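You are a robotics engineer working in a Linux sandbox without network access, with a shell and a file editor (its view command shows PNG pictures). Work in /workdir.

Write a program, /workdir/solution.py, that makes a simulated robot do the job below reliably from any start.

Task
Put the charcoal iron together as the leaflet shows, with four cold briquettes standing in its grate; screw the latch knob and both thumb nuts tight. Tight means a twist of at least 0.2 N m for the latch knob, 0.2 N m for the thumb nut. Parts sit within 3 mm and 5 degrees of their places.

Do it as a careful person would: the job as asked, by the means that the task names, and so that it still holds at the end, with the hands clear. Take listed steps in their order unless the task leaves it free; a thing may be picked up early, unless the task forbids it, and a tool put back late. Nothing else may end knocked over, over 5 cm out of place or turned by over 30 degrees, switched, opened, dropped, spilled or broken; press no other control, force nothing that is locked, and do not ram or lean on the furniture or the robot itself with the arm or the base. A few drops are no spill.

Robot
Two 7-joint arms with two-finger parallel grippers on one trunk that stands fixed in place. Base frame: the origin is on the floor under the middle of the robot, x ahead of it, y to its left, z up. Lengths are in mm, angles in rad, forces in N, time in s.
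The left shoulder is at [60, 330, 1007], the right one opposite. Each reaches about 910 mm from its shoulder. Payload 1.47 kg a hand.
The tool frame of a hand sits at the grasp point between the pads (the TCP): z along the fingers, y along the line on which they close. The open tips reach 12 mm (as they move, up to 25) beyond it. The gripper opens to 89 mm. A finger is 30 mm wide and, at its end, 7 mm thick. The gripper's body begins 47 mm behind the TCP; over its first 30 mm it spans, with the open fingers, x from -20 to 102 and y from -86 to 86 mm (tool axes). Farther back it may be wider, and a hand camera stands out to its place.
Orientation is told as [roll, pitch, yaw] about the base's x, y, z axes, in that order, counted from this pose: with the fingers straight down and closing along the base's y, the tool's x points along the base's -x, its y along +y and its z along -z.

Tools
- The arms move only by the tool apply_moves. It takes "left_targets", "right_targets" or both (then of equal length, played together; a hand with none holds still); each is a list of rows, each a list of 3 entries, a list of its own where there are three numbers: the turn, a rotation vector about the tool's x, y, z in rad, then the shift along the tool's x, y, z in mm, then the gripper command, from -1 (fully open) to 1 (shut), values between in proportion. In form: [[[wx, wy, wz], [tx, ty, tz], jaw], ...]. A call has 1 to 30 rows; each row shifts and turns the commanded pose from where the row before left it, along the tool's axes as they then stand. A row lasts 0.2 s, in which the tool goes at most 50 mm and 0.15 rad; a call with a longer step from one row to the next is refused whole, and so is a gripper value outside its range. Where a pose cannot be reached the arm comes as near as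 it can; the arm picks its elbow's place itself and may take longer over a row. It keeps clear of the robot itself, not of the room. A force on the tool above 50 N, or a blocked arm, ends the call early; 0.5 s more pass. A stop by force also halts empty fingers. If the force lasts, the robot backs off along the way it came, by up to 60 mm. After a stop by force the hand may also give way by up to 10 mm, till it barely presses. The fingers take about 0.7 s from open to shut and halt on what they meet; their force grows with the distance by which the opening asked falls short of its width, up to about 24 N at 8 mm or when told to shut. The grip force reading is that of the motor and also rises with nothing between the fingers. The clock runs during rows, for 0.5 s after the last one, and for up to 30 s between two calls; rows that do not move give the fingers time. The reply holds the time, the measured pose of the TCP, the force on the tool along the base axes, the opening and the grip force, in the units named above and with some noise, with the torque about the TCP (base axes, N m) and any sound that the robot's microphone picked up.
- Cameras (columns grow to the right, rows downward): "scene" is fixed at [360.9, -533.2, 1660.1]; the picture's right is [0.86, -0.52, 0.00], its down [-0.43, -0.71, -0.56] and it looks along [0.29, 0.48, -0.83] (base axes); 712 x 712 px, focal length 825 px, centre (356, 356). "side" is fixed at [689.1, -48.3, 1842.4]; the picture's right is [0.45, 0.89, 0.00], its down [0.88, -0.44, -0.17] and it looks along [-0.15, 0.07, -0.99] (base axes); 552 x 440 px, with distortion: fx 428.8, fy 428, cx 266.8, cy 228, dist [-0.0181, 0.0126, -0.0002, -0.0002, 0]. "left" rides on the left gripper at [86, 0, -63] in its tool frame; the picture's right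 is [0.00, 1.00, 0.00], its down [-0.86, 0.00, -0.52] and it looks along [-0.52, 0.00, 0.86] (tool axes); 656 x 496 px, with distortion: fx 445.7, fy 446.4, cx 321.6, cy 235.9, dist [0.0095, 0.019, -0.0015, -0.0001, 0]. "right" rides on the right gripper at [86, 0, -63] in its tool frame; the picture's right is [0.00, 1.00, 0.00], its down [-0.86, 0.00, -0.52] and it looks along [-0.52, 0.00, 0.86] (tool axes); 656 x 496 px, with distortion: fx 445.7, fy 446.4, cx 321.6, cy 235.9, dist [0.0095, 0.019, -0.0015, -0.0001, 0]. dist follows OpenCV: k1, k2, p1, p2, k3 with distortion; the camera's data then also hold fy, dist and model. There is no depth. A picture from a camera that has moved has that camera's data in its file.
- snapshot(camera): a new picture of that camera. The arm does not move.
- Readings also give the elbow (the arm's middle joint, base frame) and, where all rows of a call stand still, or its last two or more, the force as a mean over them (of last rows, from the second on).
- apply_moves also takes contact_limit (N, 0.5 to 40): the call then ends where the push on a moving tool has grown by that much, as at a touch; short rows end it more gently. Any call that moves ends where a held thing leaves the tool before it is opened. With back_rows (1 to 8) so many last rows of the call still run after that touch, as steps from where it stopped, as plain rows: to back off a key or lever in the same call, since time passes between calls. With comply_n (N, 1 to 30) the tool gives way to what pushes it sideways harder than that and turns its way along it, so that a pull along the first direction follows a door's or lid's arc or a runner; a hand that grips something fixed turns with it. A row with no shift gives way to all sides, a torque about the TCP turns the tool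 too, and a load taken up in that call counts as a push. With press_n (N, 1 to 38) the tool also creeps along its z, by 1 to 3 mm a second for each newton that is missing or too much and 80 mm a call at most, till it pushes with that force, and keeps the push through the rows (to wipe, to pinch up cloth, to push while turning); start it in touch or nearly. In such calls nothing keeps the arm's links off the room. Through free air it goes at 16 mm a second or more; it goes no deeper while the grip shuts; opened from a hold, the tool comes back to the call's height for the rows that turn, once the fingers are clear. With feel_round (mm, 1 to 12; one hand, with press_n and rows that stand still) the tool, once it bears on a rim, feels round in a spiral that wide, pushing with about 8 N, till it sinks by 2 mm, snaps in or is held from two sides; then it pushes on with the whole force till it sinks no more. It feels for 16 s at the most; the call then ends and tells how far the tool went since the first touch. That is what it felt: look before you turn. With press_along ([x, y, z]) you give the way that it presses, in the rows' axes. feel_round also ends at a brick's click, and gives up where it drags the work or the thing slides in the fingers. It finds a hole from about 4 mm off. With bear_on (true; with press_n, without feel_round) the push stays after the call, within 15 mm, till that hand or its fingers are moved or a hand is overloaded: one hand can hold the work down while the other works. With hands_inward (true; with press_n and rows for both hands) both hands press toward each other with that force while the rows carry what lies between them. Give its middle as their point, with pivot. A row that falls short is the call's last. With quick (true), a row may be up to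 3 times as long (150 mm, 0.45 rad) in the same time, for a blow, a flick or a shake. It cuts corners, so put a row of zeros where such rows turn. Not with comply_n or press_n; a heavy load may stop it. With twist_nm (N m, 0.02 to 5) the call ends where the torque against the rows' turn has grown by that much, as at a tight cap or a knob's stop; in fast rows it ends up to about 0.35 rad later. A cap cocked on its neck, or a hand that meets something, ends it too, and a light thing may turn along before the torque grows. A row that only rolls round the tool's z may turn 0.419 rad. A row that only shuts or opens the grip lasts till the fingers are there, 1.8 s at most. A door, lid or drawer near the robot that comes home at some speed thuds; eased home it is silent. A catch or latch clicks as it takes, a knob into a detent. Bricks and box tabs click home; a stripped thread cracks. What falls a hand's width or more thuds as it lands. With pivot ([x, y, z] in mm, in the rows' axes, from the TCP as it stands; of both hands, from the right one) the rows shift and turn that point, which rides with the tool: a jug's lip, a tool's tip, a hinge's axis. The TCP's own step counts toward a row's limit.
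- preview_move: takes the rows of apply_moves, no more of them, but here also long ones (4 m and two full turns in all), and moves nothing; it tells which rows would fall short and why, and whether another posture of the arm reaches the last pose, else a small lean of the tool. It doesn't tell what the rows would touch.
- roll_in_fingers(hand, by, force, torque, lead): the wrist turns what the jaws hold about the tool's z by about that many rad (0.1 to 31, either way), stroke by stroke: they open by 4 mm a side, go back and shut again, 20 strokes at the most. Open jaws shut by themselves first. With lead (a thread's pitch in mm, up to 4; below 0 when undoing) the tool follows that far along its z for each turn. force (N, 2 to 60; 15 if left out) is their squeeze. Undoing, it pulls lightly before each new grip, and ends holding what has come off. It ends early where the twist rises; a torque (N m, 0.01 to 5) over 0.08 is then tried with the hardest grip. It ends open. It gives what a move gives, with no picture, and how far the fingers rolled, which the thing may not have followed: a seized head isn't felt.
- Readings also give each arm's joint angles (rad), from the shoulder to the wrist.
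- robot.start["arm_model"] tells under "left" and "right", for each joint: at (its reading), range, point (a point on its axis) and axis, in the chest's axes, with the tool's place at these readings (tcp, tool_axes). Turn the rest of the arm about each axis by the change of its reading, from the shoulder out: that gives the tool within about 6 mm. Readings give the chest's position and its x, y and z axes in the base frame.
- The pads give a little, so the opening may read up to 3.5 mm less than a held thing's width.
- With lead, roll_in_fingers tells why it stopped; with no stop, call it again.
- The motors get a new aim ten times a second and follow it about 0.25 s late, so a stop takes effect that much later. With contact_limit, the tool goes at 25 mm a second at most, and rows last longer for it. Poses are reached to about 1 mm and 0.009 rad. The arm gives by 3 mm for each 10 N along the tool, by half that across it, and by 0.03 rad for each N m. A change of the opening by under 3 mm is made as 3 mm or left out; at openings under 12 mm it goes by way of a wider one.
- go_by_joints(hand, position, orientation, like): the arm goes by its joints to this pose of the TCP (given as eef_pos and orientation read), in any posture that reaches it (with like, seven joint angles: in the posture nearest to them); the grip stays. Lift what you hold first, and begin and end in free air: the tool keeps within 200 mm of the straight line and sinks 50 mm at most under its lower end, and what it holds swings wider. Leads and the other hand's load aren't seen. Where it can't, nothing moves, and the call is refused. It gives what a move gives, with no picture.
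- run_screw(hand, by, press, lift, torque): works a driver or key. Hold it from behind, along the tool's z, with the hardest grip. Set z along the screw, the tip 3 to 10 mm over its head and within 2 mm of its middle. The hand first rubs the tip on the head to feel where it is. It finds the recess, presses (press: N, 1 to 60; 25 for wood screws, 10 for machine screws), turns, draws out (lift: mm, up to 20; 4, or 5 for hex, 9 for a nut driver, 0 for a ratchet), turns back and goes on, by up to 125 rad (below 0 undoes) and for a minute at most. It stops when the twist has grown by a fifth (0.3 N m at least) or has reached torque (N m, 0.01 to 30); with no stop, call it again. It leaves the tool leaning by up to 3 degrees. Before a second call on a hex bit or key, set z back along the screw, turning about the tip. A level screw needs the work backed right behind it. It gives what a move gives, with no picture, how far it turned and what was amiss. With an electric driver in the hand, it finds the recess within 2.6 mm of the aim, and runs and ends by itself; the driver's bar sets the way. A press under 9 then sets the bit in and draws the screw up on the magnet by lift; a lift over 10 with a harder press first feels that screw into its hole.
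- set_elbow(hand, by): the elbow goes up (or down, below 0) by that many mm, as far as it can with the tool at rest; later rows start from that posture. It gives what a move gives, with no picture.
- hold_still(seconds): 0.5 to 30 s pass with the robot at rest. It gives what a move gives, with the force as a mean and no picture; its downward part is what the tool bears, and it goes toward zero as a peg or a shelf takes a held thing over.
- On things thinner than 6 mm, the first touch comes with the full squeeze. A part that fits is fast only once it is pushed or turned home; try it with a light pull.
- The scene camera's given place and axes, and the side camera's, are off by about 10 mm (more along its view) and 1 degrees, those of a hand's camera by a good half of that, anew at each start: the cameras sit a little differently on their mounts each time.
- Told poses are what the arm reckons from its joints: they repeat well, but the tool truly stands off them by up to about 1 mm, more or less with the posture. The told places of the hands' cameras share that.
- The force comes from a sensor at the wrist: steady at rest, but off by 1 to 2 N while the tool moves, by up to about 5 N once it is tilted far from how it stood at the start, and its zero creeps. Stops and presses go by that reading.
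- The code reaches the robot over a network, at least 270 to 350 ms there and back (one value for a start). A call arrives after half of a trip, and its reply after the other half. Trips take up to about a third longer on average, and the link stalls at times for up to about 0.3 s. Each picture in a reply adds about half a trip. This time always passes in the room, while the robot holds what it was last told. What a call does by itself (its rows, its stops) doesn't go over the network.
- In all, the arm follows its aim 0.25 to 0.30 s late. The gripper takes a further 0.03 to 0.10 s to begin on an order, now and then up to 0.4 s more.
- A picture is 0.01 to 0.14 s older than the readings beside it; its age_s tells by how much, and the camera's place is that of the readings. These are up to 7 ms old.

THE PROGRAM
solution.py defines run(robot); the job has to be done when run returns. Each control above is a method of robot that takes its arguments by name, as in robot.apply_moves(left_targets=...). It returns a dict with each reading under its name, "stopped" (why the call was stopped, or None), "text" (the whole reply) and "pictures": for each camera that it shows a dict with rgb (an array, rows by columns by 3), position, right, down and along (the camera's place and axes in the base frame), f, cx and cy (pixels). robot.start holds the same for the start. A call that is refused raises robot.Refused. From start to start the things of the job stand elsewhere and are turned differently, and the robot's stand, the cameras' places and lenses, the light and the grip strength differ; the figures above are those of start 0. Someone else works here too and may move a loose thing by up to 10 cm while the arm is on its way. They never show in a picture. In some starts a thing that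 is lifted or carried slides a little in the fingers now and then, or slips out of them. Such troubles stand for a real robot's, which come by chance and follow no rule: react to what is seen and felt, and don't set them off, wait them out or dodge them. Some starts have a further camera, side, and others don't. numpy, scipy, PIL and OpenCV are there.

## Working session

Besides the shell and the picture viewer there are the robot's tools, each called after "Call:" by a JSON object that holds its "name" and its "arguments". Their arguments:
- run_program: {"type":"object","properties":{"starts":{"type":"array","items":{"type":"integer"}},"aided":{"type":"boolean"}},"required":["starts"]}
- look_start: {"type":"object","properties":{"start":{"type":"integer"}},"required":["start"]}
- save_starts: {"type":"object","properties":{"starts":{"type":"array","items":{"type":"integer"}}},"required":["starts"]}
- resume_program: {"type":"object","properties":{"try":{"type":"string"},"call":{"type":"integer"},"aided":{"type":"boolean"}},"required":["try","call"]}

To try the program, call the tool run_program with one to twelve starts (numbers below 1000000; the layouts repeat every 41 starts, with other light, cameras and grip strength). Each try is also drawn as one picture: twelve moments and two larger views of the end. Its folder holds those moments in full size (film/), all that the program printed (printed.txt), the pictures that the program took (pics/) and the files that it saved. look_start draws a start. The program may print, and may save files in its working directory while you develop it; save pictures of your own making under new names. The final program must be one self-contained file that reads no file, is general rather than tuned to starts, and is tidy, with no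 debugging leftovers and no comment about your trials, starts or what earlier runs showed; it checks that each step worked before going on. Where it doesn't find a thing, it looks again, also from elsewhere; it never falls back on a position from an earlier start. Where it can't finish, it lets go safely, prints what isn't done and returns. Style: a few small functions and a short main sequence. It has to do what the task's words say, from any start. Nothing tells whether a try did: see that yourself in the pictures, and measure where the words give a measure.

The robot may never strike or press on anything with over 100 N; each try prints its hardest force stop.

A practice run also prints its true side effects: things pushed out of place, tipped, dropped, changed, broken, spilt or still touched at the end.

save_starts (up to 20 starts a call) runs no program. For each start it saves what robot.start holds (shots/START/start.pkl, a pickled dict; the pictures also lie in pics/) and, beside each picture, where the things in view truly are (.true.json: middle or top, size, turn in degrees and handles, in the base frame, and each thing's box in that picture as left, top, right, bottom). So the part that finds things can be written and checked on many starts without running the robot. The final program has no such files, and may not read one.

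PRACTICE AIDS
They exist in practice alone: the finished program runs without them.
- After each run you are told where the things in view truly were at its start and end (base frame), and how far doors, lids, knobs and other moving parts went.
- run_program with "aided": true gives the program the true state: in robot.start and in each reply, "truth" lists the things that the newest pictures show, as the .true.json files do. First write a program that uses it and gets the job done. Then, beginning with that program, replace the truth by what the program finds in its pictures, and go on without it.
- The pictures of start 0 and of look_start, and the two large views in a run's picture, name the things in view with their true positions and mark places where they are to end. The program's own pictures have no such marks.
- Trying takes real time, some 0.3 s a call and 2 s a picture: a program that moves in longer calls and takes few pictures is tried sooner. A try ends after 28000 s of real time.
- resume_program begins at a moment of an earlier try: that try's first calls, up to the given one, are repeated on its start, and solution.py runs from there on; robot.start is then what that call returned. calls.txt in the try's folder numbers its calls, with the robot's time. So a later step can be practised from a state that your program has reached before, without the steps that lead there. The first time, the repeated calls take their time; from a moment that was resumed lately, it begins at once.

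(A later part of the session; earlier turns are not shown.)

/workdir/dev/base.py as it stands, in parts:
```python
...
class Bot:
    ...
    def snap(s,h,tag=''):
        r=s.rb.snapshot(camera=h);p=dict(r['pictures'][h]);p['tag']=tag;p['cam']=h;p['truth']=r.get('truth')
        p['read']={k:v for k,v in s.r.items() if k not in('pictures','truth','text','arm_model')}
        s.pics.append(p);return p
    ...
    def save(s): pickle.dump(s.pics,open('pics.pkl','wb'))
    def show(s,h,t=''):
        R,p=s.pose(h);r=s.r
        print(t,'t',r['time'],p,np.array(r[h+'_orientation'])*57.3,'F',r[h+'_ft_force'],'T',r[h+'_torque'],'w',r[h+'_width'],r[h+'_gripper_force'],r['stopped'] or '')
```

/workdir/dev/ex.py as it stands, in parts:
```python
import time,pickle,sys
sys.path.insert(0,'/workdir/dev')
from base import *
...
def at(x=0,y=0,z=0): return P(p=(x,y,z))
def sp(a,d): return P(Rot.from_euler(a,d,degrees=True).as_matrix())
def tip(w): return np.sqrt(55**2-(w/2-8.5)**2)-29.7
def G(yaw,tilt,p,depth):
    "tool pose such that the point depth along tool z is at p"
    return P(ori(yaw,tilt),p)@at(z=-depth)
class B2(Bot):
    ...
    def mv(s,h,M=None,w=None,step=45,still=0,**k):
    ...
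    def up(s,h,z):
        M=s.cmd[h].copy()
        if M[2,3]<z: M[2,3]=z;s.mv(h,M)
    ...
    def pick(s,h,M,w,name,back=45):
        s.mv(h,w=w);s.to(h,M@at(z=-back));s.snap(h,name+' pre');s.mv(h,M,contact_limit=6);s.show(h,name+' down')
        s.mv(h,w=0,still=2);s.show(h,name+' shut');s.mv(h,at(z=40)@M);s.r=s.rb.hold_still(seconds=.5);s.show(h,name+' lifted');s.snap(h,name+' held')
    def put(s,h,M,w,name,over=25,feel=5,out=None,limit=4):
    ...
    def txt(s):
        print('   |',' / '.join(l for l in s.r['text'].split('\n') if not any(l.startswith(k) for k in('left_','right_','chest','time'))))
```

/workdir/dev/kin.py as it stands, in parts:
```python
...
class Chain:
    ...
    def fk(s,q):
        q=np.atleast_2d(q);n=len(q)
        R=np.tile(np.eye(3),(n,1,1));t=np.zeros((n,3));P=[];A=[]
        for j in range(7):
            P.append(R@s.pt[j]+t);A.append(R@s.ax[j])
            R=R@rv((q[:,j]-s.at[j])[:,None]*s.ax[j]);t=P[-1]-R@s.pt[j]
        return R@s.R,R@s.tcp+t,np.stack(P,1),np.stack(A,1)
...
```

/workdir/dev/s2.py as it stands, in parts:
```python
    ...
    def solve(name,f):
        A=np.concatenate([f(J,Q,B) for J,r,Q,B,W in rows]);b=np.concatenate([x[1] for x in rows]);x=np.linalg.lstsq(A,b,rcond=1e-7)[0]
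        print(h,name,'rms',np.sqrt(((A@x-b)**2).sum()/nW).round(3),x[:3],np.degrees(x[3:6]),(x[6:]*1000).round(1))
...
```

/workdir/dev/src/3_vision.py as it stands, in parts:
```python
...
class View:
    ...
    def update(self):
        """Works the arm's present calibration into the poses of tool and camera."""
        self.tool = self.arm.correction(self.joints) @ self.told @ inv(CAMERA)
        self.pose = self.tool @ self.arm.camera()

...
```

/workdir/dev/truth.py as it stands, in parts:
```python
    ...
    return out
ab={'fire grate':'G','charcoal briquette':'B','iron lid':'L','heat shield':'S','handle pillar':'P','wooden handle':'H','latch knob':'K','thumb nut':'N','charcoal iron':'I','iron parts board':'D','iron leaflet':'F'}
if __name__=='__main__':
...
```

View /workdir/view/m1.png

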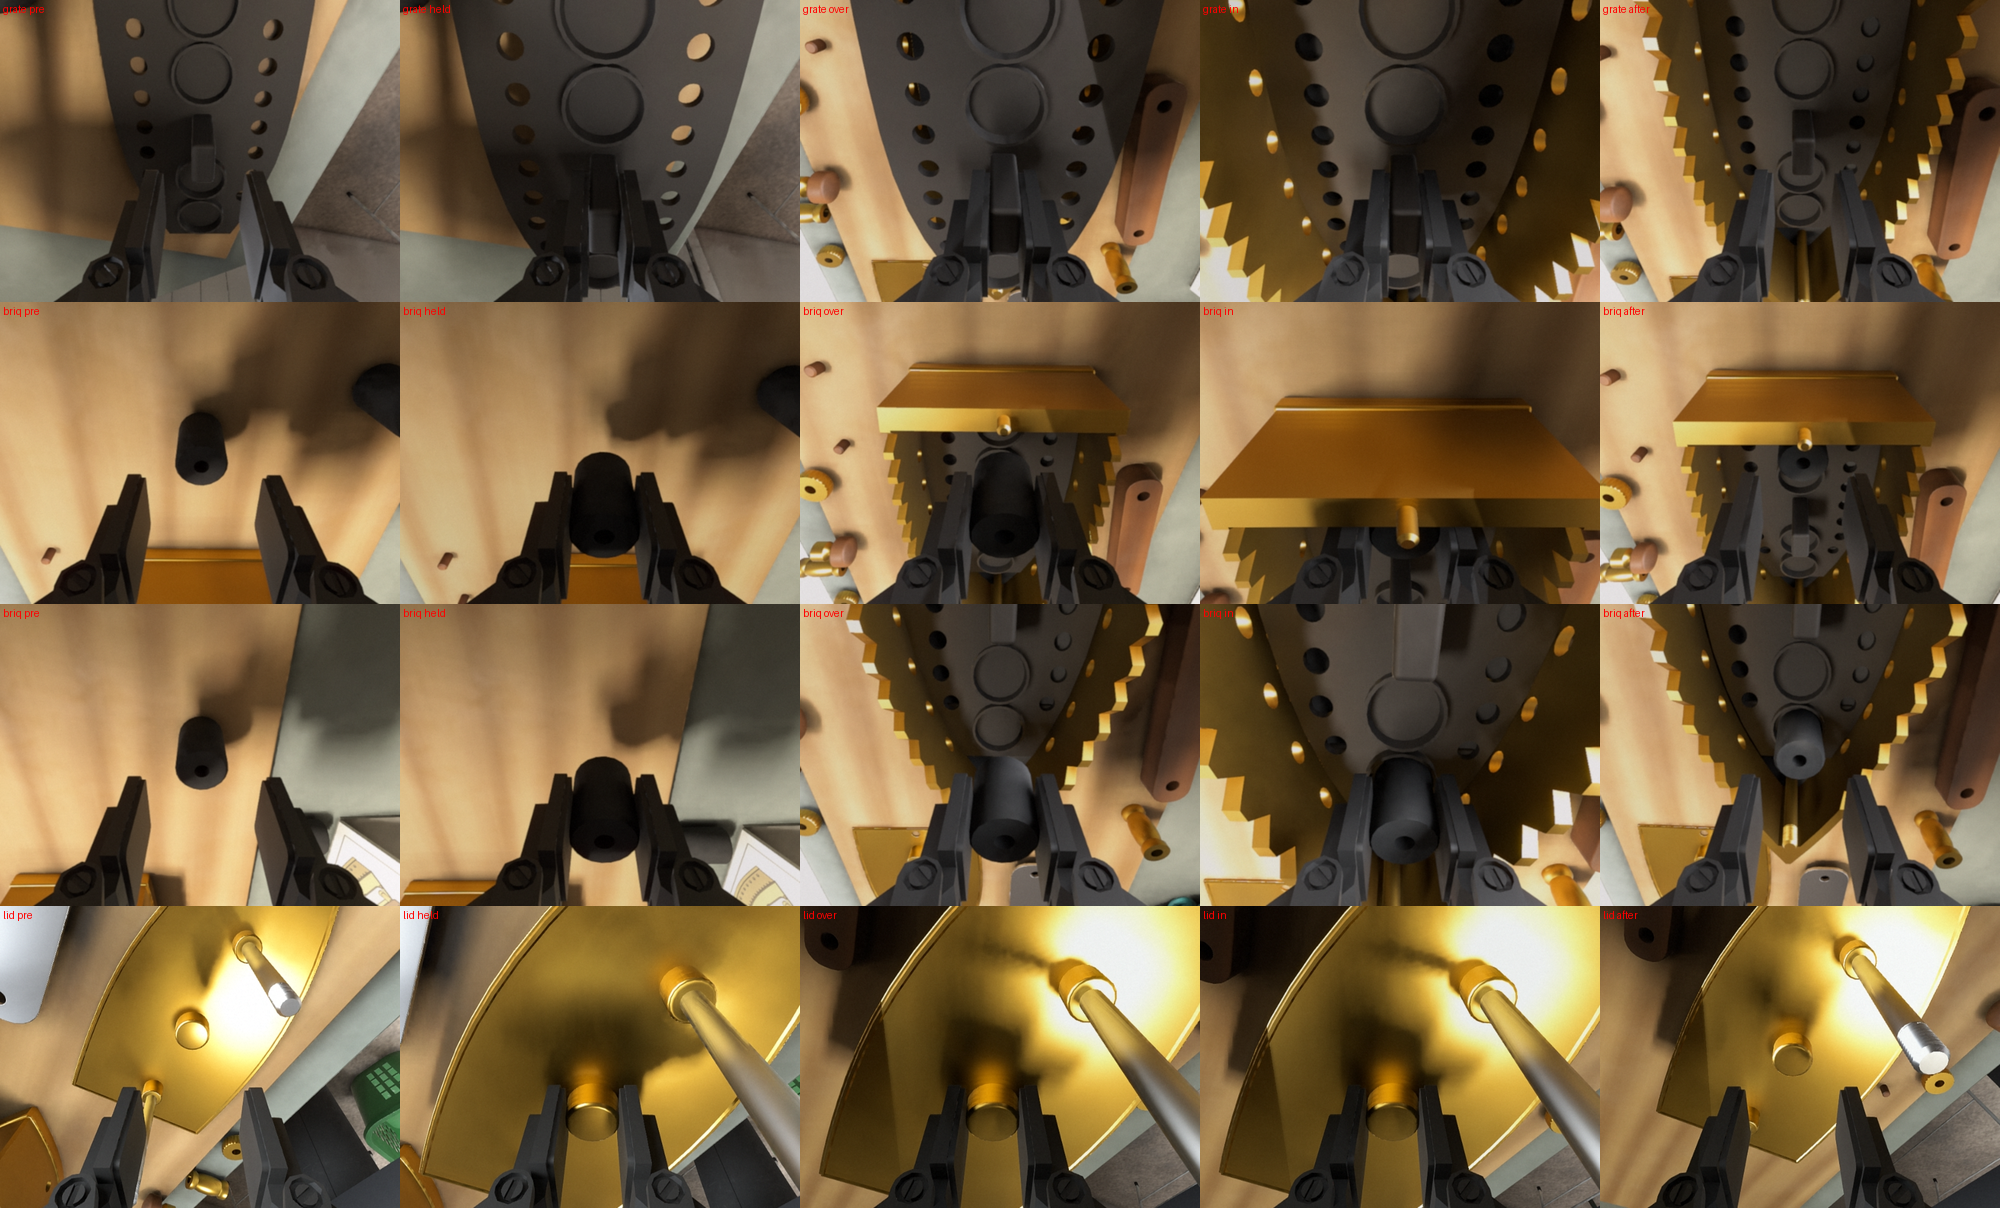

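```bash
cd /workdir && cat > solution.py <<'E'
import sys; sys.path.insert(0,'/workdir/dev')
from ex import *
def run(robot):
    robot.start.update(robot.hold_still(seconds=.5))
    b=B2(robot)
    try: go(b,robot)
    finally: b.save()
def tr(b,name,h='right'):
    for t in b.pics[-1]['truth'] if isinstance(b.pics[-1]['truth'],list) else b.pics[-1]['truth']['things']:
        if t['name']==name: print('   T',{k:v for k,v in t.items() if k not in('box','size','name')})
def go(b,robot):
    h='right'
    I=at(615.4,3,752)@sp('z',-90)
    # re-lay
    b.pick(h,G(173,0,(464.9,-51.3,766),tip(28)-11),46,'knob');tr(b,'latch knob')
    b.put(h,G(0,0,(480,-300,766),tip(28)-11),46,'knob lay',feel=0,limit=2);tr(b,'latch knob')
    b.pick(h,G(0,-30,(480,-300,766),tip(28)-8),46,'knob2');tr(b,'latch knob')
    b.put(h,G(180,60,(540,-300,752+27),tip(28)-8),46,'knob stand',feel=0,limit=2);tr(b,'latch knob')
    g=G(0,0,(0,0,18),tip(28))
    b.pick(h,at(540,-300,752)@sp('z',90)@g,46,'knob3');tr(b,'latch knob')
    M=I@at(89.7,0,85)@sp('z',180)@g
    b.put(h,M,0,'knob on',feel=0,limit=3,over=15);tr(b,'latch knob')
E
```

```text
(no output)
```

Call:
{"name": "resume_program", "arguments": {"try": "runs/007_start0", "call": 92, "aided": true}}

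```text
start 0: the program crashed; ended at 195 s after 13 calls; force stops 0; side effects: latch knob is still touched; picture: runs/008_start0/film.png
truly, at the start (base frame, mm): fire grate middle [506.0, 302.0, 775.0], turned 103.0 degrees; charcoal briquette middle [618.0, 243.0, 772.0], turned 149.0 degrees; charcoal briquette middle [768.0, 395.0, 772.0], turned 73.0 degrees; charcoal briquette middle [801.0, 179.0, 754.0], turned 92.0 degrees; charcoal briquette middle [720.0, 273.0, 772.0], turned 32.0 degrees; iron lid middle [535.0, -295.0, 801.0], turned -90.0 degrees; heat shield middle [655.0, -290.0, 762.0], turned -90.0 degrees; handle pillar middle [422.0, -98.0, 750.0], turned 92.0 degrees; handle pillar middle [740.0, -146.0, 774.0], turned -37.0 degrees; wooden handle middle [739.0, -33.0, 763.0], turned -82.0 degrees; latch knob middle [457.0, -54.0, 766.0], turned 163.0 degrees; thumb nut middle [429.0, -166.0, 747.0], turned 135.0 degrees; thumb nut middle [460.0, 28.0, 759.0], turned -17.0 degrees; charcoal iron middle [615.0, 2.0, 794.0], turned -90.0 degrees; iron parts board middle [610.0, 0.0, 752.0], turned -90.0 degrees
truly, at the end (base frame, mm): fire grate middle [617.0, 21.0, 787.0], turned -90.0 degrees; charcoal briquette middle [617.0, 97.0, 792.0], turned 150.0 degrees; charcoal briquette middle [768.0, 395.0, 772.0], turned 73.0 degrees; charcoal briquette middle [801.0, 179.0, 754.0], turned 92.0 degrees; charcoal briquette middle [618.0, -49.0, 792.0], turned 38.0 degrees; iron lid middle [616.0, 2.0, 871.0], turned -90.0 degrees; heat shield middle [655.0, -290.0, 762.0], turned -90.0 degrees; handle pillar middle [422.0, -98.0, 750.0], turned 92.0 degrees; handle pillar middle [740.0, -146.0, 774.0], turned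 -37.0 degrees; wooden handle middle [739.0, -33.0, 763.0], turned -82.0 degrees; latch knob middle [457.0, -51.0, 985.0], turned 90.0 degrees; thumb nut middle [429.0, -166.0, 747.0], turned 135.0 degrees; thumb nut middle [460.0, 28.0, 759.0], turned -17.0 degrees; charcoal iron middle [615.0, 2.0, 794.0], turned -90.0 degrees; iron parts board middle [610.0, 0.0, 752.0], turned -90.0 degrees
knob down t 188.3 [464.5 -51.5 779.9] [  0.11  -0.11 173.1 ] F [0.2, 0.1, 0.1] T [0.01, 0.0, 0.0] w 46.0 0.0 
knob shut t 190.1 [464.3 -51.6 780. ] [  0.11  -0.11 173.1 ] F [0.1, -0.1, 0.3] T [0.01, -0.01, 0.0] w 27.2 24.5 
knob lifted t 192.4 [464.4 -51.1 820.1] [  0.11  -0.11 173.1 ] F [0.0, 0.1, -0.6] T [0.0, -0.02, 0.0] w 27.2 24.0 
   T {'centre': [457.0, -51.0, 806.0], 'yaw': 90.0, 'tilt': 88, 'foot_top_z': [788.0, 823.0]}
refused it found no way there; nothing moved
Traceback (most recent call last):
  File "solution.py", line 6, in run
    try: go(b,robot)
         ~~^^^^^^^^^
  File "solution.py", line 16, in go
    b.put(h,G(0,0,(480,-300,766),tip(28)-11),46,'knob lay',feel=0,limit=2);tr(b,'latch knob')
    ~~~~~^^^^^^^^^^^^^^^^^^^^^^^^^^^^^^^^^^^^^^^^^^^^^^^^^^^^^^^^^^^^^^^^^
  File "/workdir/dev/ex.py", line 37, in put
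    s.to(h,at(z=over)@M);s.r=s.rb.hold_still(seconds=.5);s.snap(h,name+' over')
    ~~~~^^^^^^^^^^^^^^^^
  File "/workdir/dev/ex.py", line 32, in to
    assert s.jump(h,A[:3,:3],A[:3,3]);s.cmd[h]=s.T(h);s.mv(h,M)
           ~~~~~~^^^^^^^^^^^^^^^^^^^^
AssertionError
```

```bash
cd /workdir && tail -4 runs/008_start0/calls.txt; cat > solution.py <<'E'
import sys; sys.path.insert(0,'/workdir/dev')
from ex import *
def run(robot):
    robot.start.update(robot.hold_still(seconds=.5))
    b=B2(robot);h='right';c=b.ch[h]
    def jump(R,p,q):
        q0=np.array(b.r[h+'_joint angles']);t0=b.r['time']
        k={} if q is None else dict(like=list(map(float,q)))
        try: b.r=robot.go_by_joints(hand=h,position=list(map(float,p)),orientation=Rot.from_matrix(R@DOWN).as_euler('xyz').tolist(),**k);ok='ok %.1f'%(b.r['time']-t0)
        except robot.Refused as e: ok='REF '+str(e)[:30]
        s=''
        if q is not None:
            _,pp,_,_=c.fk(q0+np.linspace(0,1,21)[:,None]*(q-q0));s='dev %.0f sink %.0f'%(norm(np.cross(pp-pp[0],pp[-1]-pp[0]),axis=1).max()/(norm(pp[-1]-pp[0])+1e-6),min(pp[0,2],pp[-1,2])-pp[:,2].min())
        print(ok,'q0',q0,'like',q,'got-like',None if q is None or ok[0]=='R' else np.abs(np.array(b.r[h+'_joint angles'])-q).max().round(2),s)
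        return ok[0]=='o'
    R=ori(0);p=np.array([480,-300,1000.]);q=b.solve(h,R,p)
    jump(R,p,q) or jump(R,p,None)
    print(b.r[h+'_joint angles'])
    rng=np.random.default_rng(0)
    for i in range(24):
        R=ori(rng.uniform(-180,180),rng.choice([0,0,0,-30,60]));p=np.array([rng.uniform(330,680),rng.uniform(-450,100),1040])
        q=b.solve(h,R,p)
        if q is not None: jump(R,p,q)
E
```

```text
101 191.2 s apply_moves
102 192.4 s hold_still
103 192.7 s snapshot
104 194.7 s apply_moves
```

Call:
{"name": "resume_program", "arguments": {"try": "runs/008_start0", "call": 104}}

```text
start 0: the program ran to its end; ended at 255 s after 20 calls; force stops 0; side effects: latch knob is still touched; picture: runs/009_start0/film.png
truly, at the start (base frame, mm): fire grate middle [506.0, 302.0, 775.0], turned 103.0 degrees; charcoal briquette middle [618.0, 243.0, 772.0], turned 149.0 degrees; charcoal briquette middle [768.0, 395.0, 772.0], turned 73.0 degrees; charcoal briquette middle [801.0, 179.0, 754.0], turned 92.0 degrees; charcoal briquette middle [720.0, 273.0, 772.0], turned 32.0 degrees; iron lid middle [535.0, -295.0, 801.0], turned -90.0 degrees; heat shield middle [655.0, -290.0, 762.0], turned -90.0 degrees; handle pillar middle [422.0, -98.0, 750.0], turned 92.0 degrees; handle pillar middle [740.0, -146.0, 774.0], turned -37.0 degrees; wooden handle middle [739.0, -33.0, 763.0], turned -82.0 degrees; latch knob middle [457.0, -54.0, 766.0], turned 163.0 degrees; thumb nut middle [429.0, -166.0, 747.0], turned 135.0 degrees; thumb nut middle [460.0, 28.0, 759.0], turned -17.0 degrees; charcoal iron middle [615.0, 2.0, 794.0], turned -90.0 degrees; iron parts board middle [610.0, 0.0, 752.0], turned -90.0 degrees
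truly, at the end (base frame, mm): charcoal briquette middle [768.0, 395.0, 772.0], turned 73.0 degrees; charcoal briquette middle [801.0, 179.0, 754.0], turned 92.0 degrees; iron lid middle [616.0, 2.0, 871.0], turned -90.0 degrees; heat shield middle [655.0, -290.0, 762.0], turned -90.0 degrees; handle pillar middle [422.0, -98.0, 750.0], turned 92.0 degrees; handle pillar middle [740.0, -146.0, 774.0], turned -37.0 degrees; wooden handle middle [739.0, -33.0, 763.0], turned -82.0 degrees; latch knob middle [494.0, 84.0, 1031.0], turned -106.0 degrees; thumb nut middle [429.0, -166.0, 747.0], turned 135.0 degrees; thumb nut middle [460.0, 28.0, 759.0], turned -17.0 degrees; charcoal iron middle [615.0, 2.0, 794.0], turned -90.0 degrees; iron parts board middle [610.0, 0.0, 752.0], turned -90.0 degrees
1  0.73] like [-0.78  0.76  1.47  1.58  2.38 -1.5   0.72] got-like None dev 271 sink 20
ok 4.2 q0 [ 0.54  0.06  0.07  1.88 -0.    1.21  0.73] like None got-like None 
[-1.77, -1.321, 1.056, 2.032, 1.098, 1.892, 2.337]
ok 2.6 q0 [-1.77 -1.32  1.06  2.03  1.1   1.89  2.34] like [-0.37 -0.6   0.    2.37  0.    1.37  1.91] got-like 0.02 dev 123 sink 0
ok 3.4 q0 [-0.39 -0.6   0.01  2.37  0.01  1.37  1.9 ] like [ 0.35  0.59 -0.    1.02 -0.    1.53  1.52] got-like 0.01 dev 84 sink 0
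ok 2.5 q0 [ 0.35  0.59 -0.01  1.02  0.    1.54  1.52] like [0.22 0.53 0.21 1.26 0.38 1.12 1.96] got-like 0.01 dev 7 sink 7
REF it found no way there; nothing q0 [0.22 0.53 0.21 1.25 0.38 1.13 1.96] like [-0.18  0.36  0.    1.36 -0.    1.42 -0.19] got-like None dev 37 sink 7
REF it found no way there; nothing q0 [0.22 0.53 0.21 1.25 0.38 1.13 1.96] like [-0.24 -0.16  0.    2.01  0.    1.3  -2.13] got-like None dev 53 sink 0
ok 4.3 q0 [0.22 0.53 0.21 1.25 0.38 1.13 1.96] like [ 0.41  0.22 -0.    1.56  0.    1.36 -0.37] got-like 0.06 dev 10 sink 6
ok 4.7 q0 [ 0.37  0.22  0.06  1.56 -0.02  1.36 -0.35] like [ 0.65  0.88 -0.33  0.81 -0.57  2.19  2.14] got-like 0.04 dev 33 sink 29
ok 6.8 q0 [ 0.66  0.88 -0.37  0.82 -0.55  2.18  2.13] like [ 0.12 -0.02  0.    1.85 -0.    1.31 -2.13] got-like 0.11 dev 40 sink 19
ok 2.8 q0 [ 0.23 -0.02 -0.1   1.86  0.    1.31 -2.13] like [ 0.53  0.25  0.24  1.52 -0.06  1.37 -2.96] got-like 0.02 dev 27 sink 0
ok 2.5 q0 [ 0.52  0.25  0.26  1.52 -0.07  1.37 -2.95] like [-0.15  0.05  0.    1.77 -0.    1.32 -1.58] got-like 0.08 dev 52 sink 0
ok 5.7 q0 [-0.08  0.05 -0.08  1.78  0.01  1.31 -1.59] like [ 0.8   0.09  0.    1.72 -0.    1.33  1.85] got-like 0.09 dev 56 sink 0
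ok 3.5 q0 [ 0.71  0.1   0.09  1.72 -0.01  1.33  1.85] like [ 0.03  0.11 -0.01  1.69 -0.18  1.83 -0.35] got-like 0.06 dev 48 sink 9
ok 4.2 q0 [ 0.09  0.11 -0.07  1.7  -0.17  1.83 -0.36] like [-0.65  0.55  0.51  1.32 -0.05  2.37 -2.9 ] got-like 0.01 dev 13 sink 13
ok 2.8 q0 [-0.64  0.55  0.5   1.32 -0.05  2.37 -2.9 ] like [-0.27 -0.85  0.17  2.69 -0.14  0.83 -2.61] got-like 0.04 dev 20 sink 16
ok 4.2 q0 [-0.24 -0.84  0.14  2.69 -0.18  0.83 -2.57] like [-0.15 -0.26 -0.    2.1  -0.    1.3   0.21] got-like 0.04 dev 5 sink 0
ok 4.5 q0 [-0.19 -0.26  0.03  2.1   0.01  1.3   0.2 ] like [-0.71  0.28  1.56  2.   -0.45  0.64 -2.89] got-like 0.04 dev 100 sink 71
REF it found no way there; nothing q0 [-0.71  0.31  1.57  2.   -0.49  0.66 -2.86] like [0.42 0.63 0.1  0.96 0.22 2.   0.59] got-like None dev 61 sink 35
```

```bash
cd /workdir; head -3 runs/009_start0/printed.txt; python3 - <<'E'
import sys,pickle; sys.path.insert(0,'dev')
from base import *
m=pickle.load(open('shots/0/start.pkl','rb'))['arm_model'];c=Chain(m['right'],np.array([0,0,1007.]))
for a,b in (([0.22,0.53,0.21,1.25,0.38,1.13,1.96],[-0.18,0.36,0,1.36,0,1.42,-0.19]),([0.22,0.53,0.21,1.25,0.38,1.13,1.96],[-0.24,-0.16,0,2.01,0,1.3,-2.13]),([0.22,0.53,0.21,1.25,0.38,1.13,1.96],[0.41,0.22,0,1.56,0,1.36,-0.37]),([-0.71,0.31,1.57,2,-0.49,0.66,-2.86],[0.42,0.63,0.1,0.96,0.22,2,0.59]),([-0.19,-0.26,0.03,2.1,0.01,1.3,0.2],[-0.71,0.28,1.56,2,-0.45,0.64,-2.89])):
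    a,b=np.array(a),np.array(b)
    R,p,P,A=c.fk(a+np.linspace(0,1,5)[:,None]*(b-a))
    print('---');print(np.c_[p,R[:,:,2],R[:,:,0],P[:,3]])
E
cat runs/009_start0/calls.txt | tail -22 | head -12
```

```text
REF it found no way there; nothing q0 [ 0.54  0.06  0.07  1.88 -0.    1.21  0.73] like [-0.78  0.76  1.47  1.58  2.38 -1.5   0.72] got-like None dev 271 sink 20
ok 4.2 q0 [ 0.54  0.06  0.07  1.88 -0.    1.21  0.73] like None got-like None 
[-1.77, -1.321, 1.056, 2.032, 1.098, 1.892, 2.337]
---
[[ 657.42   -2.9  1042.35    0.06    0.49   -0.87   -0.11   -0.86   -0.5   245.39 -277.34 1233.83]
 [ 677.73 -109.17 1036.86    0.09    0.37   -0.93    0.33   -0.89   -0.32  240.75 -299.92 1241.56]
 [ 680.51 -218.96 1034.76    0.09    0.24   -0.97    0.69   -0.72   -0.11  233.1  -321.04 1248.97]
 [ 664.54 -328.5  1036.36    0.06    0.11   -0.99    0.92   -0.39    0.02  222.7  -340.28 1256.03]
 [ 629.54 -433.63 1041.79    0.     -0.     -1.      1.      0.01    0.    209.88 -357.27 1262.71]]
---
[[ 657.42   -2.9  1042.35    0.06    0.49   -0.87   -0.11   -0.86   -0.5   245.39 -277.34 1233.83]
 [ 648.37 -122.63 1044.79    0.1     0.35   -0.93    0.72   -0.67   -0.17  209.4  -305.98 1263.31]
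 [ 614.41 -240.05 1045.83    0.1     0.21   -0.97    0.99    0.11    0.12  165.26 -325.55 1285.38]
 [ 555.99 -345.98 1043.97    0.06    0.09   -0.99    0.53    0.84    0.11  115.99 -334.25 1299.3 ]
 [ 477.3  -432.2  1037.33   -0.01    0.     -1.     -0.31    0.95    0.     65.01 -331.21 1304.6 ]]
---
[[ 657.42   -2.9  1042.35    0.06    0.49   -0.87   -0.11   -0.86   -0.5   245.39 -277.34 1233.83]
 [ 630.6   -23.11 1037.23    0.04    0.37   -0.93    0.5    -0.81   -0.3   226.34 -275.88 1247.83]
 [ 605.33  -49.14 1035.17    0.02    0.25   -0.97    0.91   -0.41   -0.08  206.52 -276.47 1260.5 ]
 [ 581.16  -79.72 1036.06    0.01    0.12   -0.99    0.98    0.17    0.03  186.19 -279.19 1271.74]
 [ 557.65 -113.7  1039.5     0.      0.     -1.      0.71    0.7     0.    165.63 -284.09 1281.46]]
---
[[ 481.88   75.16 1038.78    0.34    0.36   -0.87   -0.6    -0.63   -0.49  162.03 -348.52 1286.  ]
 [ 529.48   22.18 1024.47    0.14    0.25   -0.96   -0.95    0.31   -0.06  197.58 -338.9  1270.79]
 [ 540.4   -17.   1006.84   -0.12    0.17   -0.98   -0.21    0.96    0.19  228.01 -315.24 1252.25]
 [ 526.06  -35.87 1009.23   -0.35    0.11   -0.93    0.64    0.76   -0.15  248.03 -280.12 1232.28]
 [ 490.58  -32.59 1039.06   -0.5     0.01   -0.87    0.87   -0.03   -0.5   254.01 -237.63 1212.96]]
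---
[[ 457.73 -392.11 1040.56    0.      0.     -1.      0.93   -0.36    0.     36.14 -323.79 1303.62]
 [ 512.55 -309.65 1004.67    0.06   -0.14   -0.99    0.76    0.65   -0.04   77.25 -313.55 1303.69]
 [ 541.42 -194.07  974.83    0.17   -0.12   -0.98   -0.22    0.96   -0.16  112.04 -313.54 1299.6 ]
 [ 532.7   -56.48  978.31    0.29    0.06   -0.96   -0.93    0.25   -0.26  138.63 -323.59 1294.  ]
 [ 483.38   76.96 1041.96    0.35    0.36   -0.86   -0.59   -0.63   -0.5   156.03 -343.37 1288.41]]
99 188.3 s apply_moves
100 190.1 s apply_moves
101 191.2 s apply_moves
102 192.4 s hold_still
103 192.7 s snapshot
104 194.7 s apply_moves
105 195.9 s hold_still
106 200.1 s go_by_joints
107 202.7 s go_by_joints
108 206.1 s go_by_joints
109 208.6 s go_by_joints
110 212.9 s go_by_joints
```

```bash
cd /workdir && cat > solution.py <<'E'
import sys; sys.path.insert(0,'/workdir/dev')
from ex import *
def run(robot):
    robot.start.update(robot.hold_still(seconds=.5))
    b=B2(robot);h='right';c=b.ch[h];log=[]
    def jump(q,tag):
        q0=np.array(b.r[h+'_joint angles']);R,p,_,_=c.fk(q);R=R[0];p=p[0]
        try: b.r=robot.go_by_joints(hand=h,position=list(map(float,p)),orientation=Rot.from_matrix(R@DOWN).as_euler('xyz').tolist(),like=q.tolist());ok=1
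        except robot.Refused as e: ok=0;print('REF',str(e)[:12],end=' ')
        log.append((tag,ok,q0,q,np.array(b.r[h+'_joint angles'])))
        if not ok or tag!='first': print(tag,ok,q0,q)
        return ok
    rng=np.random.default_rng(0)
    for i in range(70):
        R=ori(rng.uniform(-180,180),rng.choice([0,0,0,-30,60]));p=np.array([rng.uniform(330,680),rng.uniform(-450,100),1040])
        q=b.solve(h,R,p)
        if q is not None and np.abs(q[[2,4]]).max()<1.6:
            if not jump(q,'first') and not jump(q,'again'):
                jump((q+b.r[h+'_joint angles'])/2,'half');jump(q,'rest')
    pickle.dump(log,open('log.pkl','wb'));print(len(log))
E
```

```text
(no output)
```

Call:
{"name": "resume_program", "arguments": {"try": "runs/008_start0", "call": 104}}

```text
start 0: the program ran to its end; ended at 412 s after 70 calls; force stops 0; side effects: latch knob is still touched; picture: runs/010_start0/film.png
truly, at the start (base frame, mm): fire grate middle [506.0, 302.0, 775.0], turned 103.0 degrees; charcoal briquette middle [618.0, 243.0, 772.0], turned 149.0 degrees; charcoal briquette middle [768.0, 395.0, 772.0], turned 73.0 degrees; charcoal briquette middle [801.0, 179.0, 754.0], turned 92.0 degrees; charcoal briquette middle [720.0, 273.0, 772.0], turned 32.0 degrees; iron lid middle [535.0, -295.0, 801.0], turned -90.0 degrees; heat shield middle [655.0, -290.0, 762.0], turned -90.0 degrees; handle pillar middle [422.0, -98.0, 750.0], turned 92.0 degrees; handle pillar middle [740.0, -146.0, 774.0], turned -37.0 degrees; wooden handle middle [739.0, -33.0, 763.0], turned -82.0 degrees; latch knob middle [457.0, -54.0, 766.0], turned 163.0 degrees; thumb nut middle [429.0, -166.0, 747.0], turned 135.0 degrees; thumb nut middle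 [460.0, 28.0, 759.0], turned -17.0 degrees; charcoal iron middle [615.0, 2.0, 794.0], turned -90.0 degrees; iron parts board middle [610.0, 0.0, 752.0], turned -90.0 degrees
truly, at the end (base frame, mm): charcoal briquette middle [768.0, 395.0, 772.0], turned 73.0 degrees; charcoal briquette middle [801.0, 179.0, 754.0], turned 92.0 degrees; iron lid middle [616.0, 2.0, 871.0], turned -90.0 degrees; heat shield middle [655.0, -290.0, 762.0], turned -90.0 degrees; handle pillar middle [422.0, -98.0, 750.0], turned 92.0 degrees; handle pillar middle [740.0, -146.0, 774.0], turned -37.0 degrees; wooden handle middle [739.0, -33.0, 763.0], turned -82.0 degrees; latch knob middle [503.0, -13.0, 1024.0], turned 92.0 degrees; thumb nut middle [429.0, -166.0, 747.0], turned 135.0 degrees; thumb nut middle [460.0, 28.0, 759.0], turned -17.0 degrees; charcoal iron middle [615.0, 2.0, 794.0], turned -90.0 degrees; iron parts board middle [610.0, 0.0, 752.0], turned -90.0 degrees
REF it found no  first 0 [-0.71  0.32  1.57  2.   -0.5   0.66 -2.85] [0.42 0.63 0.1  0.96 0.22 2.   0.59]
REF it found no  again 0 [-0.71  0.32  1.57  2.   -0.5   0.66 -2.85] [0.42 0.63 0.1  0.96 0.22 2.   0.59]
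half 1 [-0.71  0.32  1.57  2.   -0.5   0.66 -2.85] [-0.15  0.47  0.84  1.48 -0.14  1.33 -1.13]
rest 1 [-0.13  0.47  0.82  1.47 -0.13  1.34 -1.14] [0.42 0.63 0.1  0.96 0.22 2.   0.59]
REF it found no  first 0 [-0.23  0.44  0.1   1.25 -0.04  1.46 -2.69] [-0.44  0.83  0.18  0.65  0.27  2.02  0.9 ]
REF it found no  again 0 [-0.23  0.44  0.1   1.25 -0.04  1.46 -2.69] [-0.44  0.83  0.18  0.65  0.27  2.02  0.9 ]
half 1 [-0.23  0.44  0.1   1.25 -0.04  1.46 -2.69] [-0.33  0.63  0.14  0.95  0.11  1.74 -0.89]
rest 1 [-0.32  0.64  0.12  0.94  0.12  1.75 -0.9 ] [-0.44  0.83  0.18  0.65  0.27  2.02  0.9 ]
REF it found no  first 0 [ 0.55  0.29 -0.11  1.59 -0.5   1.07 -1.83] [ 0.14 -0.33  0.18  2.36  0.25  0.6   2.81]
REF it found no  again 0 [ 0.55  0.29 -0.11  1.59 -0.5   1.07 -1.83] [ 0.14 -0.33  0.18  2.36  0.25  0.6   2.81]
half 1 [ 0.55  0.29 -0.11  1.59 -0.5   1.07 -1.83] [ 0.35 -0.02  0.04  1.97 -0.13  0.84  0.49]
rest 1 [ 0.41 -0.02 -0.02  1.98 -0.13  0.84  0.49] [ 0.14 -0.33  0.18  2.36  0.25  0.6   2.81]
REF it found no  first 0 [ 0.78  0.17  0.12  1.62 -0.02  1.35 -2.17] [ 1.19  0.74 -0.35  1.07 -0.66  1.93  2.05]
REF it found no  again 0 [ 0.78  0.17  0.12  1.62 -0.02  1.35 -2.17] [ 1.19  0.74 -0.35  1.07 -0.66  1.93  2.05]
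half 1 [ 0.78  0.17  0.12  1.62 -0.02  1.35 -2.17] [ 0.99  0.46 -0.12  1.35 -0.34  1.64 -0.06]
rest 1 [ 1.    0.46 -0.14  1.35 -0.33  1.63 -0.07] [ 1.19  0.74 -0.35  1.07 -0.66  1.93  2.05]
69
```

```bash
cd /workdir
cat >> dev/ex.py <<'E'
    def joints(s,h,q,n=0):
        R,p,_,_=s.ch[h].fk(q)
        try: s.r=s.rb.go_by_joints(hand=h,position=p[0].tolist(),orientation=Rot.from_matrix(R[0]@DOWN).as_euler('xyz').tolist(),like=q.tolist())
        except s.rb.Refused:
            if n>2: raise
            s.joints(h,(q+s.r[h+'_joint angles'])/2,n+1);s.joints(h,q,n+1)
    def jump(s,h,R,p):
        q=s.solve(h,R,np.array(p,float))
        if q is None: print('no ik',p);return False
        s.joints(h,q);return True
def tr(b,name):
    T=b.pics[-1]['truth']
    for t in T if isinstance(T,list) else T['things']:
        if t['name']==name: print('   T',{k:v for k,v in t.items() if k not in('box','size','name')})
E
cat > solution.py <<'E'
import sys; sys.path.insert(0,'/workdir/dev')
from ex import *
def run(robot):
    robot.start.update(robot.hold_still(seconds=.5))
    b=B2(robot)
    try: go(b,robot)
    finally: b.save()
def go(b,robot):
    h='right'
    I=at(615.4,3,752)@sp('z',-90)
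    b.put(h,G(-45,0,(520,-300,766),tip(28)-11),46,'knob lay',feel=0,limit=2);tr(b,'latch knob')
    b.pick(h,G(-45,-30,(520,-300,766),tip(28)-8),46,'knob2');tr(b,'latch knob')
    b.put(h,G(180,60,(540,-300,752+27),tip(28)-8),46,'knob stand',feel=0,limit=2);tr(b,'latch knob')
    g=G(0,0,(0,0,18),tip(28))
    b.pick(h,at(540,-300,752)@sp('z',90)@g,46,'knob3');tr(b,'latch knob')
    M=I@at(89.7,0,85)@sp('z',180)@g
    b.put(h,M,0,'knob on',feel=0,limit=3,over=15);tr(b,'latch knob')
E
```

```text
(no output)
```

Call:
{"name": "resume_program", "arguments": {"try": "runs/008_start0", "call": 104, "aided": true}}

```text
start 0: the program ran to its end; ended at 264 s after 49 calls; force stops 0; side effects: latch knob is still touched; picture: runs/011_start0/film.png
truly, at the start (base frame, mm): fire grate middle [506.0, 302.0, 775.0], turned 103.0 degrees; charcoal briquette middle [618.0, 243.0, 772.0], turned 149.0 degrees; charcoal briquette middle [768.0, 395.0, 772.0], turned 73.0 degrees; charcoal briquette middle [801.0, 179.0, 754.0], turned 92.0 degrees; charcoal briquette middle [720.0, 273.0, 772.0], turned 32.0 degrees; iron lid middle [535.0, -295.0, 801.0], turned -90.0 degrees; heat shield middle [655.0, -290.0, 762.0], turned -90.0 degrees; handle pillar middle [422.0, -98.0, 750.0], turned 92.0 degrees; handle pillar middle [740.0, -146.0, 774.0], turned -37.0 degrees; wooden handle middle [739.0, -33.0, 763.0], turned -82.0 degrees; latch knob middle [457.0, -54.0, 766.0], turned 163.0 degrees; thumb nut middle [429.0, -166.0, 747.0], turned 135.0 degrees; thumb nut middle [460.0, 28.0, 759.0], turned -17.0 degrees; charcoal iron middle [615.0, 2.0, 794.0], turned -90.0 degrees; iron parts board middle [610.0, 0.0, 752.0], turned -90.0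 degrees
truly, at the end (base frame, mm): charcoal briquette middle [768.0, 395.0, 772.0], turned 73.0 degrees; charcoal briquette middle [801.0, 179.0, 754.0], turned 92.0 degrees; iron lid middle [616.0, 2.0, 871.0], turned -90.0 degrees; heat shield middle [655.0, -290.0, 762.0], turned -90.0 degrees; handle pillar middle [422.0, -98.0, 750.0], turned 92.0 degrees; handle pillar middle [740.0, -146.0, 774.0], turned -37.0 degrees; wooden handle middle [739.0, -33.0, 763.0], turned -82.0 degrees; latch knob middle [615.0, -91.0, 855.0], turned 165.0 degrees; thumb nut middle [429.0, -166.0, 747.0], turned 135.0 degrees; thumb nut middle [460.0, 28.0, 759.0], turned -17.0 degrees; charcoal iron middle [615.0, 2.0, 794.0], turned -90.0 degrees; iron parts board middle [610.0, 0.0, 752.0], turned -90.0 degrees; iron leaflet middle [945.0, -15.0, 873.0], turned -86.0 degrees; teal t-shirt middle [889.0, -358.0, 769.0], its own corners (two of the hem, then the upper outer ends) [[944.0, -342.0, 741.0], [931.0, -405.0, 741.0], [897.0, -458.0, 742.0], [844.0, -342.0, 741.0]], the middle of its top edge [894.0, -412.0, 767.0], 21% lying open
knob lay touch t 206.5 [ 520.2 -299.5  780.1] [  0.11   0.   -44.98] F [0.2, 0.2, -0.2] T [-0.03, 0.01, 0.0] w 27.2 23.7 stopped in row 8 (right hand): the force on the tool changed by as much as was asked; the commanded pose now lies on the row's line, as far along as the tool got
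   off [0.2  0.5  0.08]
   T {'centre': [525.0, -306.0, 766.0], 'yaw': -136.0, 'tilt': 90, 'foot_top_z': [748.0, 783.0]}
knob2 down t 219.3 [ 513.9 -294.9  780.7] [ -0.11 -30.2  -45.32] F [0.0, 0.0, 0.0] T [0.02, 0.0, 0.0] w 45.5 0.0 
knob2 shut t 220.9 [ 514.1 -294.8  781.5] [  0.11 -30.31 -45.32] F [0.7, 1.2, 2.5] T [0.02, 0.01, -0.02] w 26.8 24.4 
knob2 lifted t 223.2 [ 513.5 -295.1  820.5] [  0.   -30.2  -45.32] F [0.0, 0.1, -0.4] T [0.01, -0.01, 0.0] w 26.8 24.0 
   T {'centre': [524.0, -308.0, 805.0], 'yaw': -136.0, 'tilt': 90, 'foot_top_z': [787.0, 822.0]}
knob stand touch t 236.2 [ 526.5 -300.3  785.5] [   0.11   59.88 -179.69] F [0.3, -0.1, 0.2] T [0.05, -0.02, 0.04] w 26.8 23.9 stopped in row 8 (right hand): the force on the tool changed by as much as was asked; the commanded pose now lies on the row's line, as far along as the tool got
   off [ 1.24 -0.3  -2.01]
   T {'centre': [541.0, -303.0, 770.0], 'yaw': 164.0, 'tilt': 0, 'foot_top_z': [752.0, 789.0]}
knob3 down t 250.5 [ 539.3 -299.2  794.2] [ 0.29  0.11 90.19] F [-0.1, 0.0, 0.0] T [0.02, -0.03, 0.01] w 46.0 0.0 
knob3 shut t 252.3 [ 539.4 -299.2  794.5] [ 0.17  0.11 90.19] F [0.0, -0.1, 0.3] T [0.04, -0.02, 0.01] w 26.8 23.7 
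knob3 lifted t 254.6 [ 539.3 -299.3  834.2] [ 0.17  0.11 90.19] F [0.0, 0.0, -0.7] T [0.02, -0.02, 0.01] w 26.8 24.8 
   T {'centre': [539.0, -303.0, 810.0], 'yaw': 165.0, 'tilt': 0, 'foot_top_z': [792.0, 829.0]}
knob on touch t 263.7 [614.9 -87.2 879.5] [ 0.    0.   90.02] F [0.1, 0.0, 0.3] T [0.0, 0.0, 0.01] w 26.8 23.9 stopped in row 5 (right hand): the force on the tool changed by as much as was asked; the commanded pose now lies on the row's line, as far along as the tool got
   off [-0.5  -0.5  -0.52]
   T {'centre': [615.0, -91.0, 855.0], 'yaw': 165.0, 'tilt': 0, 'foot_top_z': [837.0, 874.0]}
```

```bash
cd /workdir && tail -1 runs/011_start0/calls.txt; cat > solution.py <<'E'
import sys; sys.path.insert(0,'/workdir/dev')
from ex import *
def run(robot):
    robot.start.update(robot.hold_still(seconds=.5))
    b=B2(robot)
    try: go(b,robot)
    finally: b.save()
def go(b,robot):
    h='right'
    b.mv(h,still=4,press_n=10,feel_round=6);b.show(h,'felt');b.txt();b.snap(h,'felt');tr(b,'latch knob')
    for i in range(6):
        b.r=robot.roll_in_fingers(hand=h,by=6.3 if i else 1.5,torque=0.3,lead=1.25);b.show(h,'roll');b.txt();b.snap(h,'roll');tr(b,'latch knob')
E
```

```text
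152 263.9 s snapshot
```

Call:
{"name": "resume_program", "arguments": {"try": "runs/011_start0", "call": 153, "aided": true}}

```text
refused: call: 1 to 152 in that try
```

Call:
{"name": "resume_program", "arguments": {"try": "runs/011_start0", "call": 152, "aided": true}}

```text
start 0: the program ran to its end; ended at 474 s after 15 calls; force stops 0; side effects: none; picture: runs/012_start0/film.png
truly, at the start (base frame, mm): fire grate middle [506.0, 302.0, 775.0], turned 103.0 degrees; charcoal briquette middle [618.0, 243.0, 772.0], turned 149.0 degrees; charcoal briquette middle [768.0, 395.0, 772.0], turned 73.0 degrees; charcoal briquette middle [801.0, 179.0, 754.0], turned 92.0 degrees; charcoal briquette middle [720.0, 273.0, 772.0], turned 32.0 degrees; iron lid middle [535.0, -295.0, 801.0], turned -90.0 degrees; heat shield middle [655.0, -290.0, 762.0], turned -90.0 degrees; handle pillar middle [422.0, -98.0, 750.0], turned 92.0 degrees; handle pillar middle [740.0, -146.0, 774.0], turned -37.0 degrees; wooden handle middle [739.0, -33.0, 763.0], turned -82.0 degrees; latch knob middle [457.0, -54.0, 766.0], turned 163.0 degrees; thumb nut middle [429.0, -166.0, 747.0], turned 135.0 degrees; thumb nut middle [460.0, 28.0, 759.0], turned -17.0 degrees; charcoal iron middle [615.0, 2.0, 794.0], turned -90.0 degrees; iron parts board middle [610.0, 0.0, 752.0], turned -90.0 degrees
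truly, at the end (base frame, mm): fire grate middle [616.0, 21.0, 787.0], turned -90.0 degrees; charcoal briquette middle [617.0, 96.0, 792.0], turned 149.0 degrees; charcoal briquette middle [768.0, 395.0, 772.0], turned 73.0 degrees; charcoal briquette middle [801.0, 179.0, 754.0], turned 92.0 degrees; charcoal briquette middle [618.0, -49.0, 792.0], turned 38.0 degrees; iron lid middle [578.0, -172.0, 868.0], turned 67.0 degrees; heat shield middle [655.0, -290.0, 762.0], turned -90.0 degrees; handle pillar middle [422.0, -98.0, 750.0], turned 92.0 degrees; handle pillar middle [740.0, -146.0, 774.0], turned -37.0 degrees; wooden handle middle [739.0, -33.0, 763.0], turned -82.0 degrees; latch knob middle [614.0, -88.0, 845.0], turned -156.0 degrees; thumb nut middle [429.0, -166.0, 747.0], turned 135.0 degrees; thumb nut middle [460.0, 28.0, 759.0], turned -17.0 degrees; charcoal iron middle [615.0, 2.0, 794.0], turned -90.0 degrees; iron parts board middle [610.0, 0.0, 752.0], turned -90.0 degrees; iron leaflet middle [945.0, -15.0, 873.0], turned -86.0 degrees
felt t 274.9 [615.1 -83.4 873.7] [ 0.17  0.17 90.13] F [0.1, -0.2, 0.6] T [0.0, -0.03, 0.01] w 26.8 24.1 stopped in row 5 (right hand): it sank and bears again, or is held from two sides; the commanded pose is now the measured one
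   | right joints allow a turn about the tool's z of: [1.222, -5.585] / the right tool went since the first touch: [-0.5, 3.5, -5.1] / stopped in row 5 (right hand): it sank and bears again, or is held from two sides; the commanded pose is now the measured one
   T {'centre': [615.0, -88.0, 851.0], 'yaw': 165.0, 'tilt': 0, 'foot_top_z': [832.0, 869.0]}
roll t 288.5 [614.5 -85.2 873.7] [-0.11  0.11 64.18] F [0.0, 0.2, -0.2] T [-0.01, -0.02, 0.01] w 40.8 0.0 
   | fingers rolled: 1.501 / strokes: 2
   T {'centre': [615.0, -88.0, 851.0], 'yaw': 79.0, 'tilt': 0, 'foot_top_z': [832.0, 869.0]}
roll t 329.0 [614.7 -86.1 877.4] [-0.69  0.   63.2 ] F [0.2, 0.0, -0.4] T [0.01, 0.01, 0.01] w 88.8 0.1 
   | fingers rolled: 6.301 / strokes: 3
   T {'centre': [615.0, -88.0, 850.0], 'yaw': 128.0, 'tilt': 0, 'foot_top_z': [831.0, 868.0]}
roll t 356.8 [614.7 -85.9 877.3] [-0.69  0.29 62.4 ] F [0.2, 0.0, -0.3] T [0.02, 0.0, 0.0] w 41.5 0.1 
   | fingers rolled: 6.301 / strokes: 3
   T {'centre': [615.0, -88.0, 848.0], 'yaw': 128.0, 'tilt': 0, 'foot_top_z': [830.0, 867.0]}
roll t 384.8 [615.2 -85.3 877.4] [-0.69  0.23 61.48] F [0.2, 0.2, -0.2] T [0.0, 0.0, 0.01] w 41.5 0.0 
   | fingers rolled: 6.301 / strokes: 3
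   T {'centre': [615.0, -88.0, 847.0], 'yaw': 129.0, 'tilt': 0, 'foot_top_z': [829.0, 866.0]}
roll t 453.1 [614.  -86.5 881.6] [   0.23   -0.29 -140.79] F [0.3, 0.1, -0.3] T [0.0, 0.03, 0.0] w 88.8 0.0 
   | fingers rolled: 6.301 / strokes: 6
   T {'centre': [614.0, -88.0, 846.0], 'yaw': -156.0, 'tilt': 0, 'foot_top_z': [828.0, 865.0]}
roll t 473.2 [613.8 -86.3 881.1] [-0.23  0.   39.59] F [0.2, 0.0, -0.2] T [0.01, 0.01, -0.01] w 41.2 0.1 
   | fingers rolled: 6.283 / strokes: 3
   T {'centre': [614.0, -88.0, 845.0], 'yaw': -156.0, 'tilt': 0, 'foot_top_z': [826.0, 863.0]}
```

```bash
cd /workdir
sed -n 152,157p runs/012_start0/calls.txt; cat > solution.py <<'E'
import sys; sys.path.insert(0,'/workdir/dev')
from ex import *
def run(robot):
    robot.start.update(robot.hold_still(seconds=.5))
    b=B2(robot)
    try: go(b,robot)
    finally: b.save()
Z=[0,0,0]
def screw(b,h,name,c,z,yaw0,span,n):
    c=np.array(c,float)
    for i in range(n):
        b.mv(h,w=38)
        M=P(ori(yaw0),[*c,z]);C=b.cmd[h];v=Rot.from_matrix(C[:3,:3].T@M[:3,:3]).as_rotvec()
        if i: 
            k=int(np.ceil(np.radians(span)/.4));b.r=b.rb.apply_moves(**{h+'_targets':[[[0,0,-np.radians(span)/k],Z,b.jaw[h]]]*k});b.cmd[h]=C@sp('z',-span)
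        b.mv(h,M);f0=np.array(b.r[h+'_ft_force']);b.mv(h,w=0,still=2);f=np.array(b.r[h+'_ft_force'])-f0
        y=M[:3,1];c+=(y*(f@y)/10)[:2]
        k=int(np.ceil(np.radians(span)/.2));dz=1.25*span/360
        b.r=b.rb.apply_moves(**{h+'_targets':[[[0,0,np.radians(span)/k],[0,0,dz/k],1]]*k},twist_nm=.25)
        b.cmd[h]=b.T(h) if b.r['stopped'] else M@sp('z',span)@at(z=dz);z-=dz
        print(i,'f',f,'c',c,end=' ');b.show(h)
        if b.r['stopped']:
            b.txt();b.r=b.rb.hold_still(seconds=.5);b.show(h);b.snap(h,name);tr(b,name)
            for j in range(3):
                b.r=b.rb.apply_moves(**{h+'_targets':[[[0,0,.03],Z,1]]*2+[[Z,Z,1]]*2});b.show(h)
            b.cmd[h]=b.T(h);break
    b.mv(h,w=38);b.up(h,1000);b.snap(h,name+' done');tr(b,name)
def go(b,robot):
    h='right'
    b.mv(h,w=38)
    screw(b,h,'latch knob',(615,-86),876,140,100,22)
E
```

```text
152 265.3 s snapshot
153 266.7 s hold_still
154 274.9 s apply_moves
155 275.2 s snapshot
156 288.5 s roll_in_fingers
157 288.8 s snapshot
```

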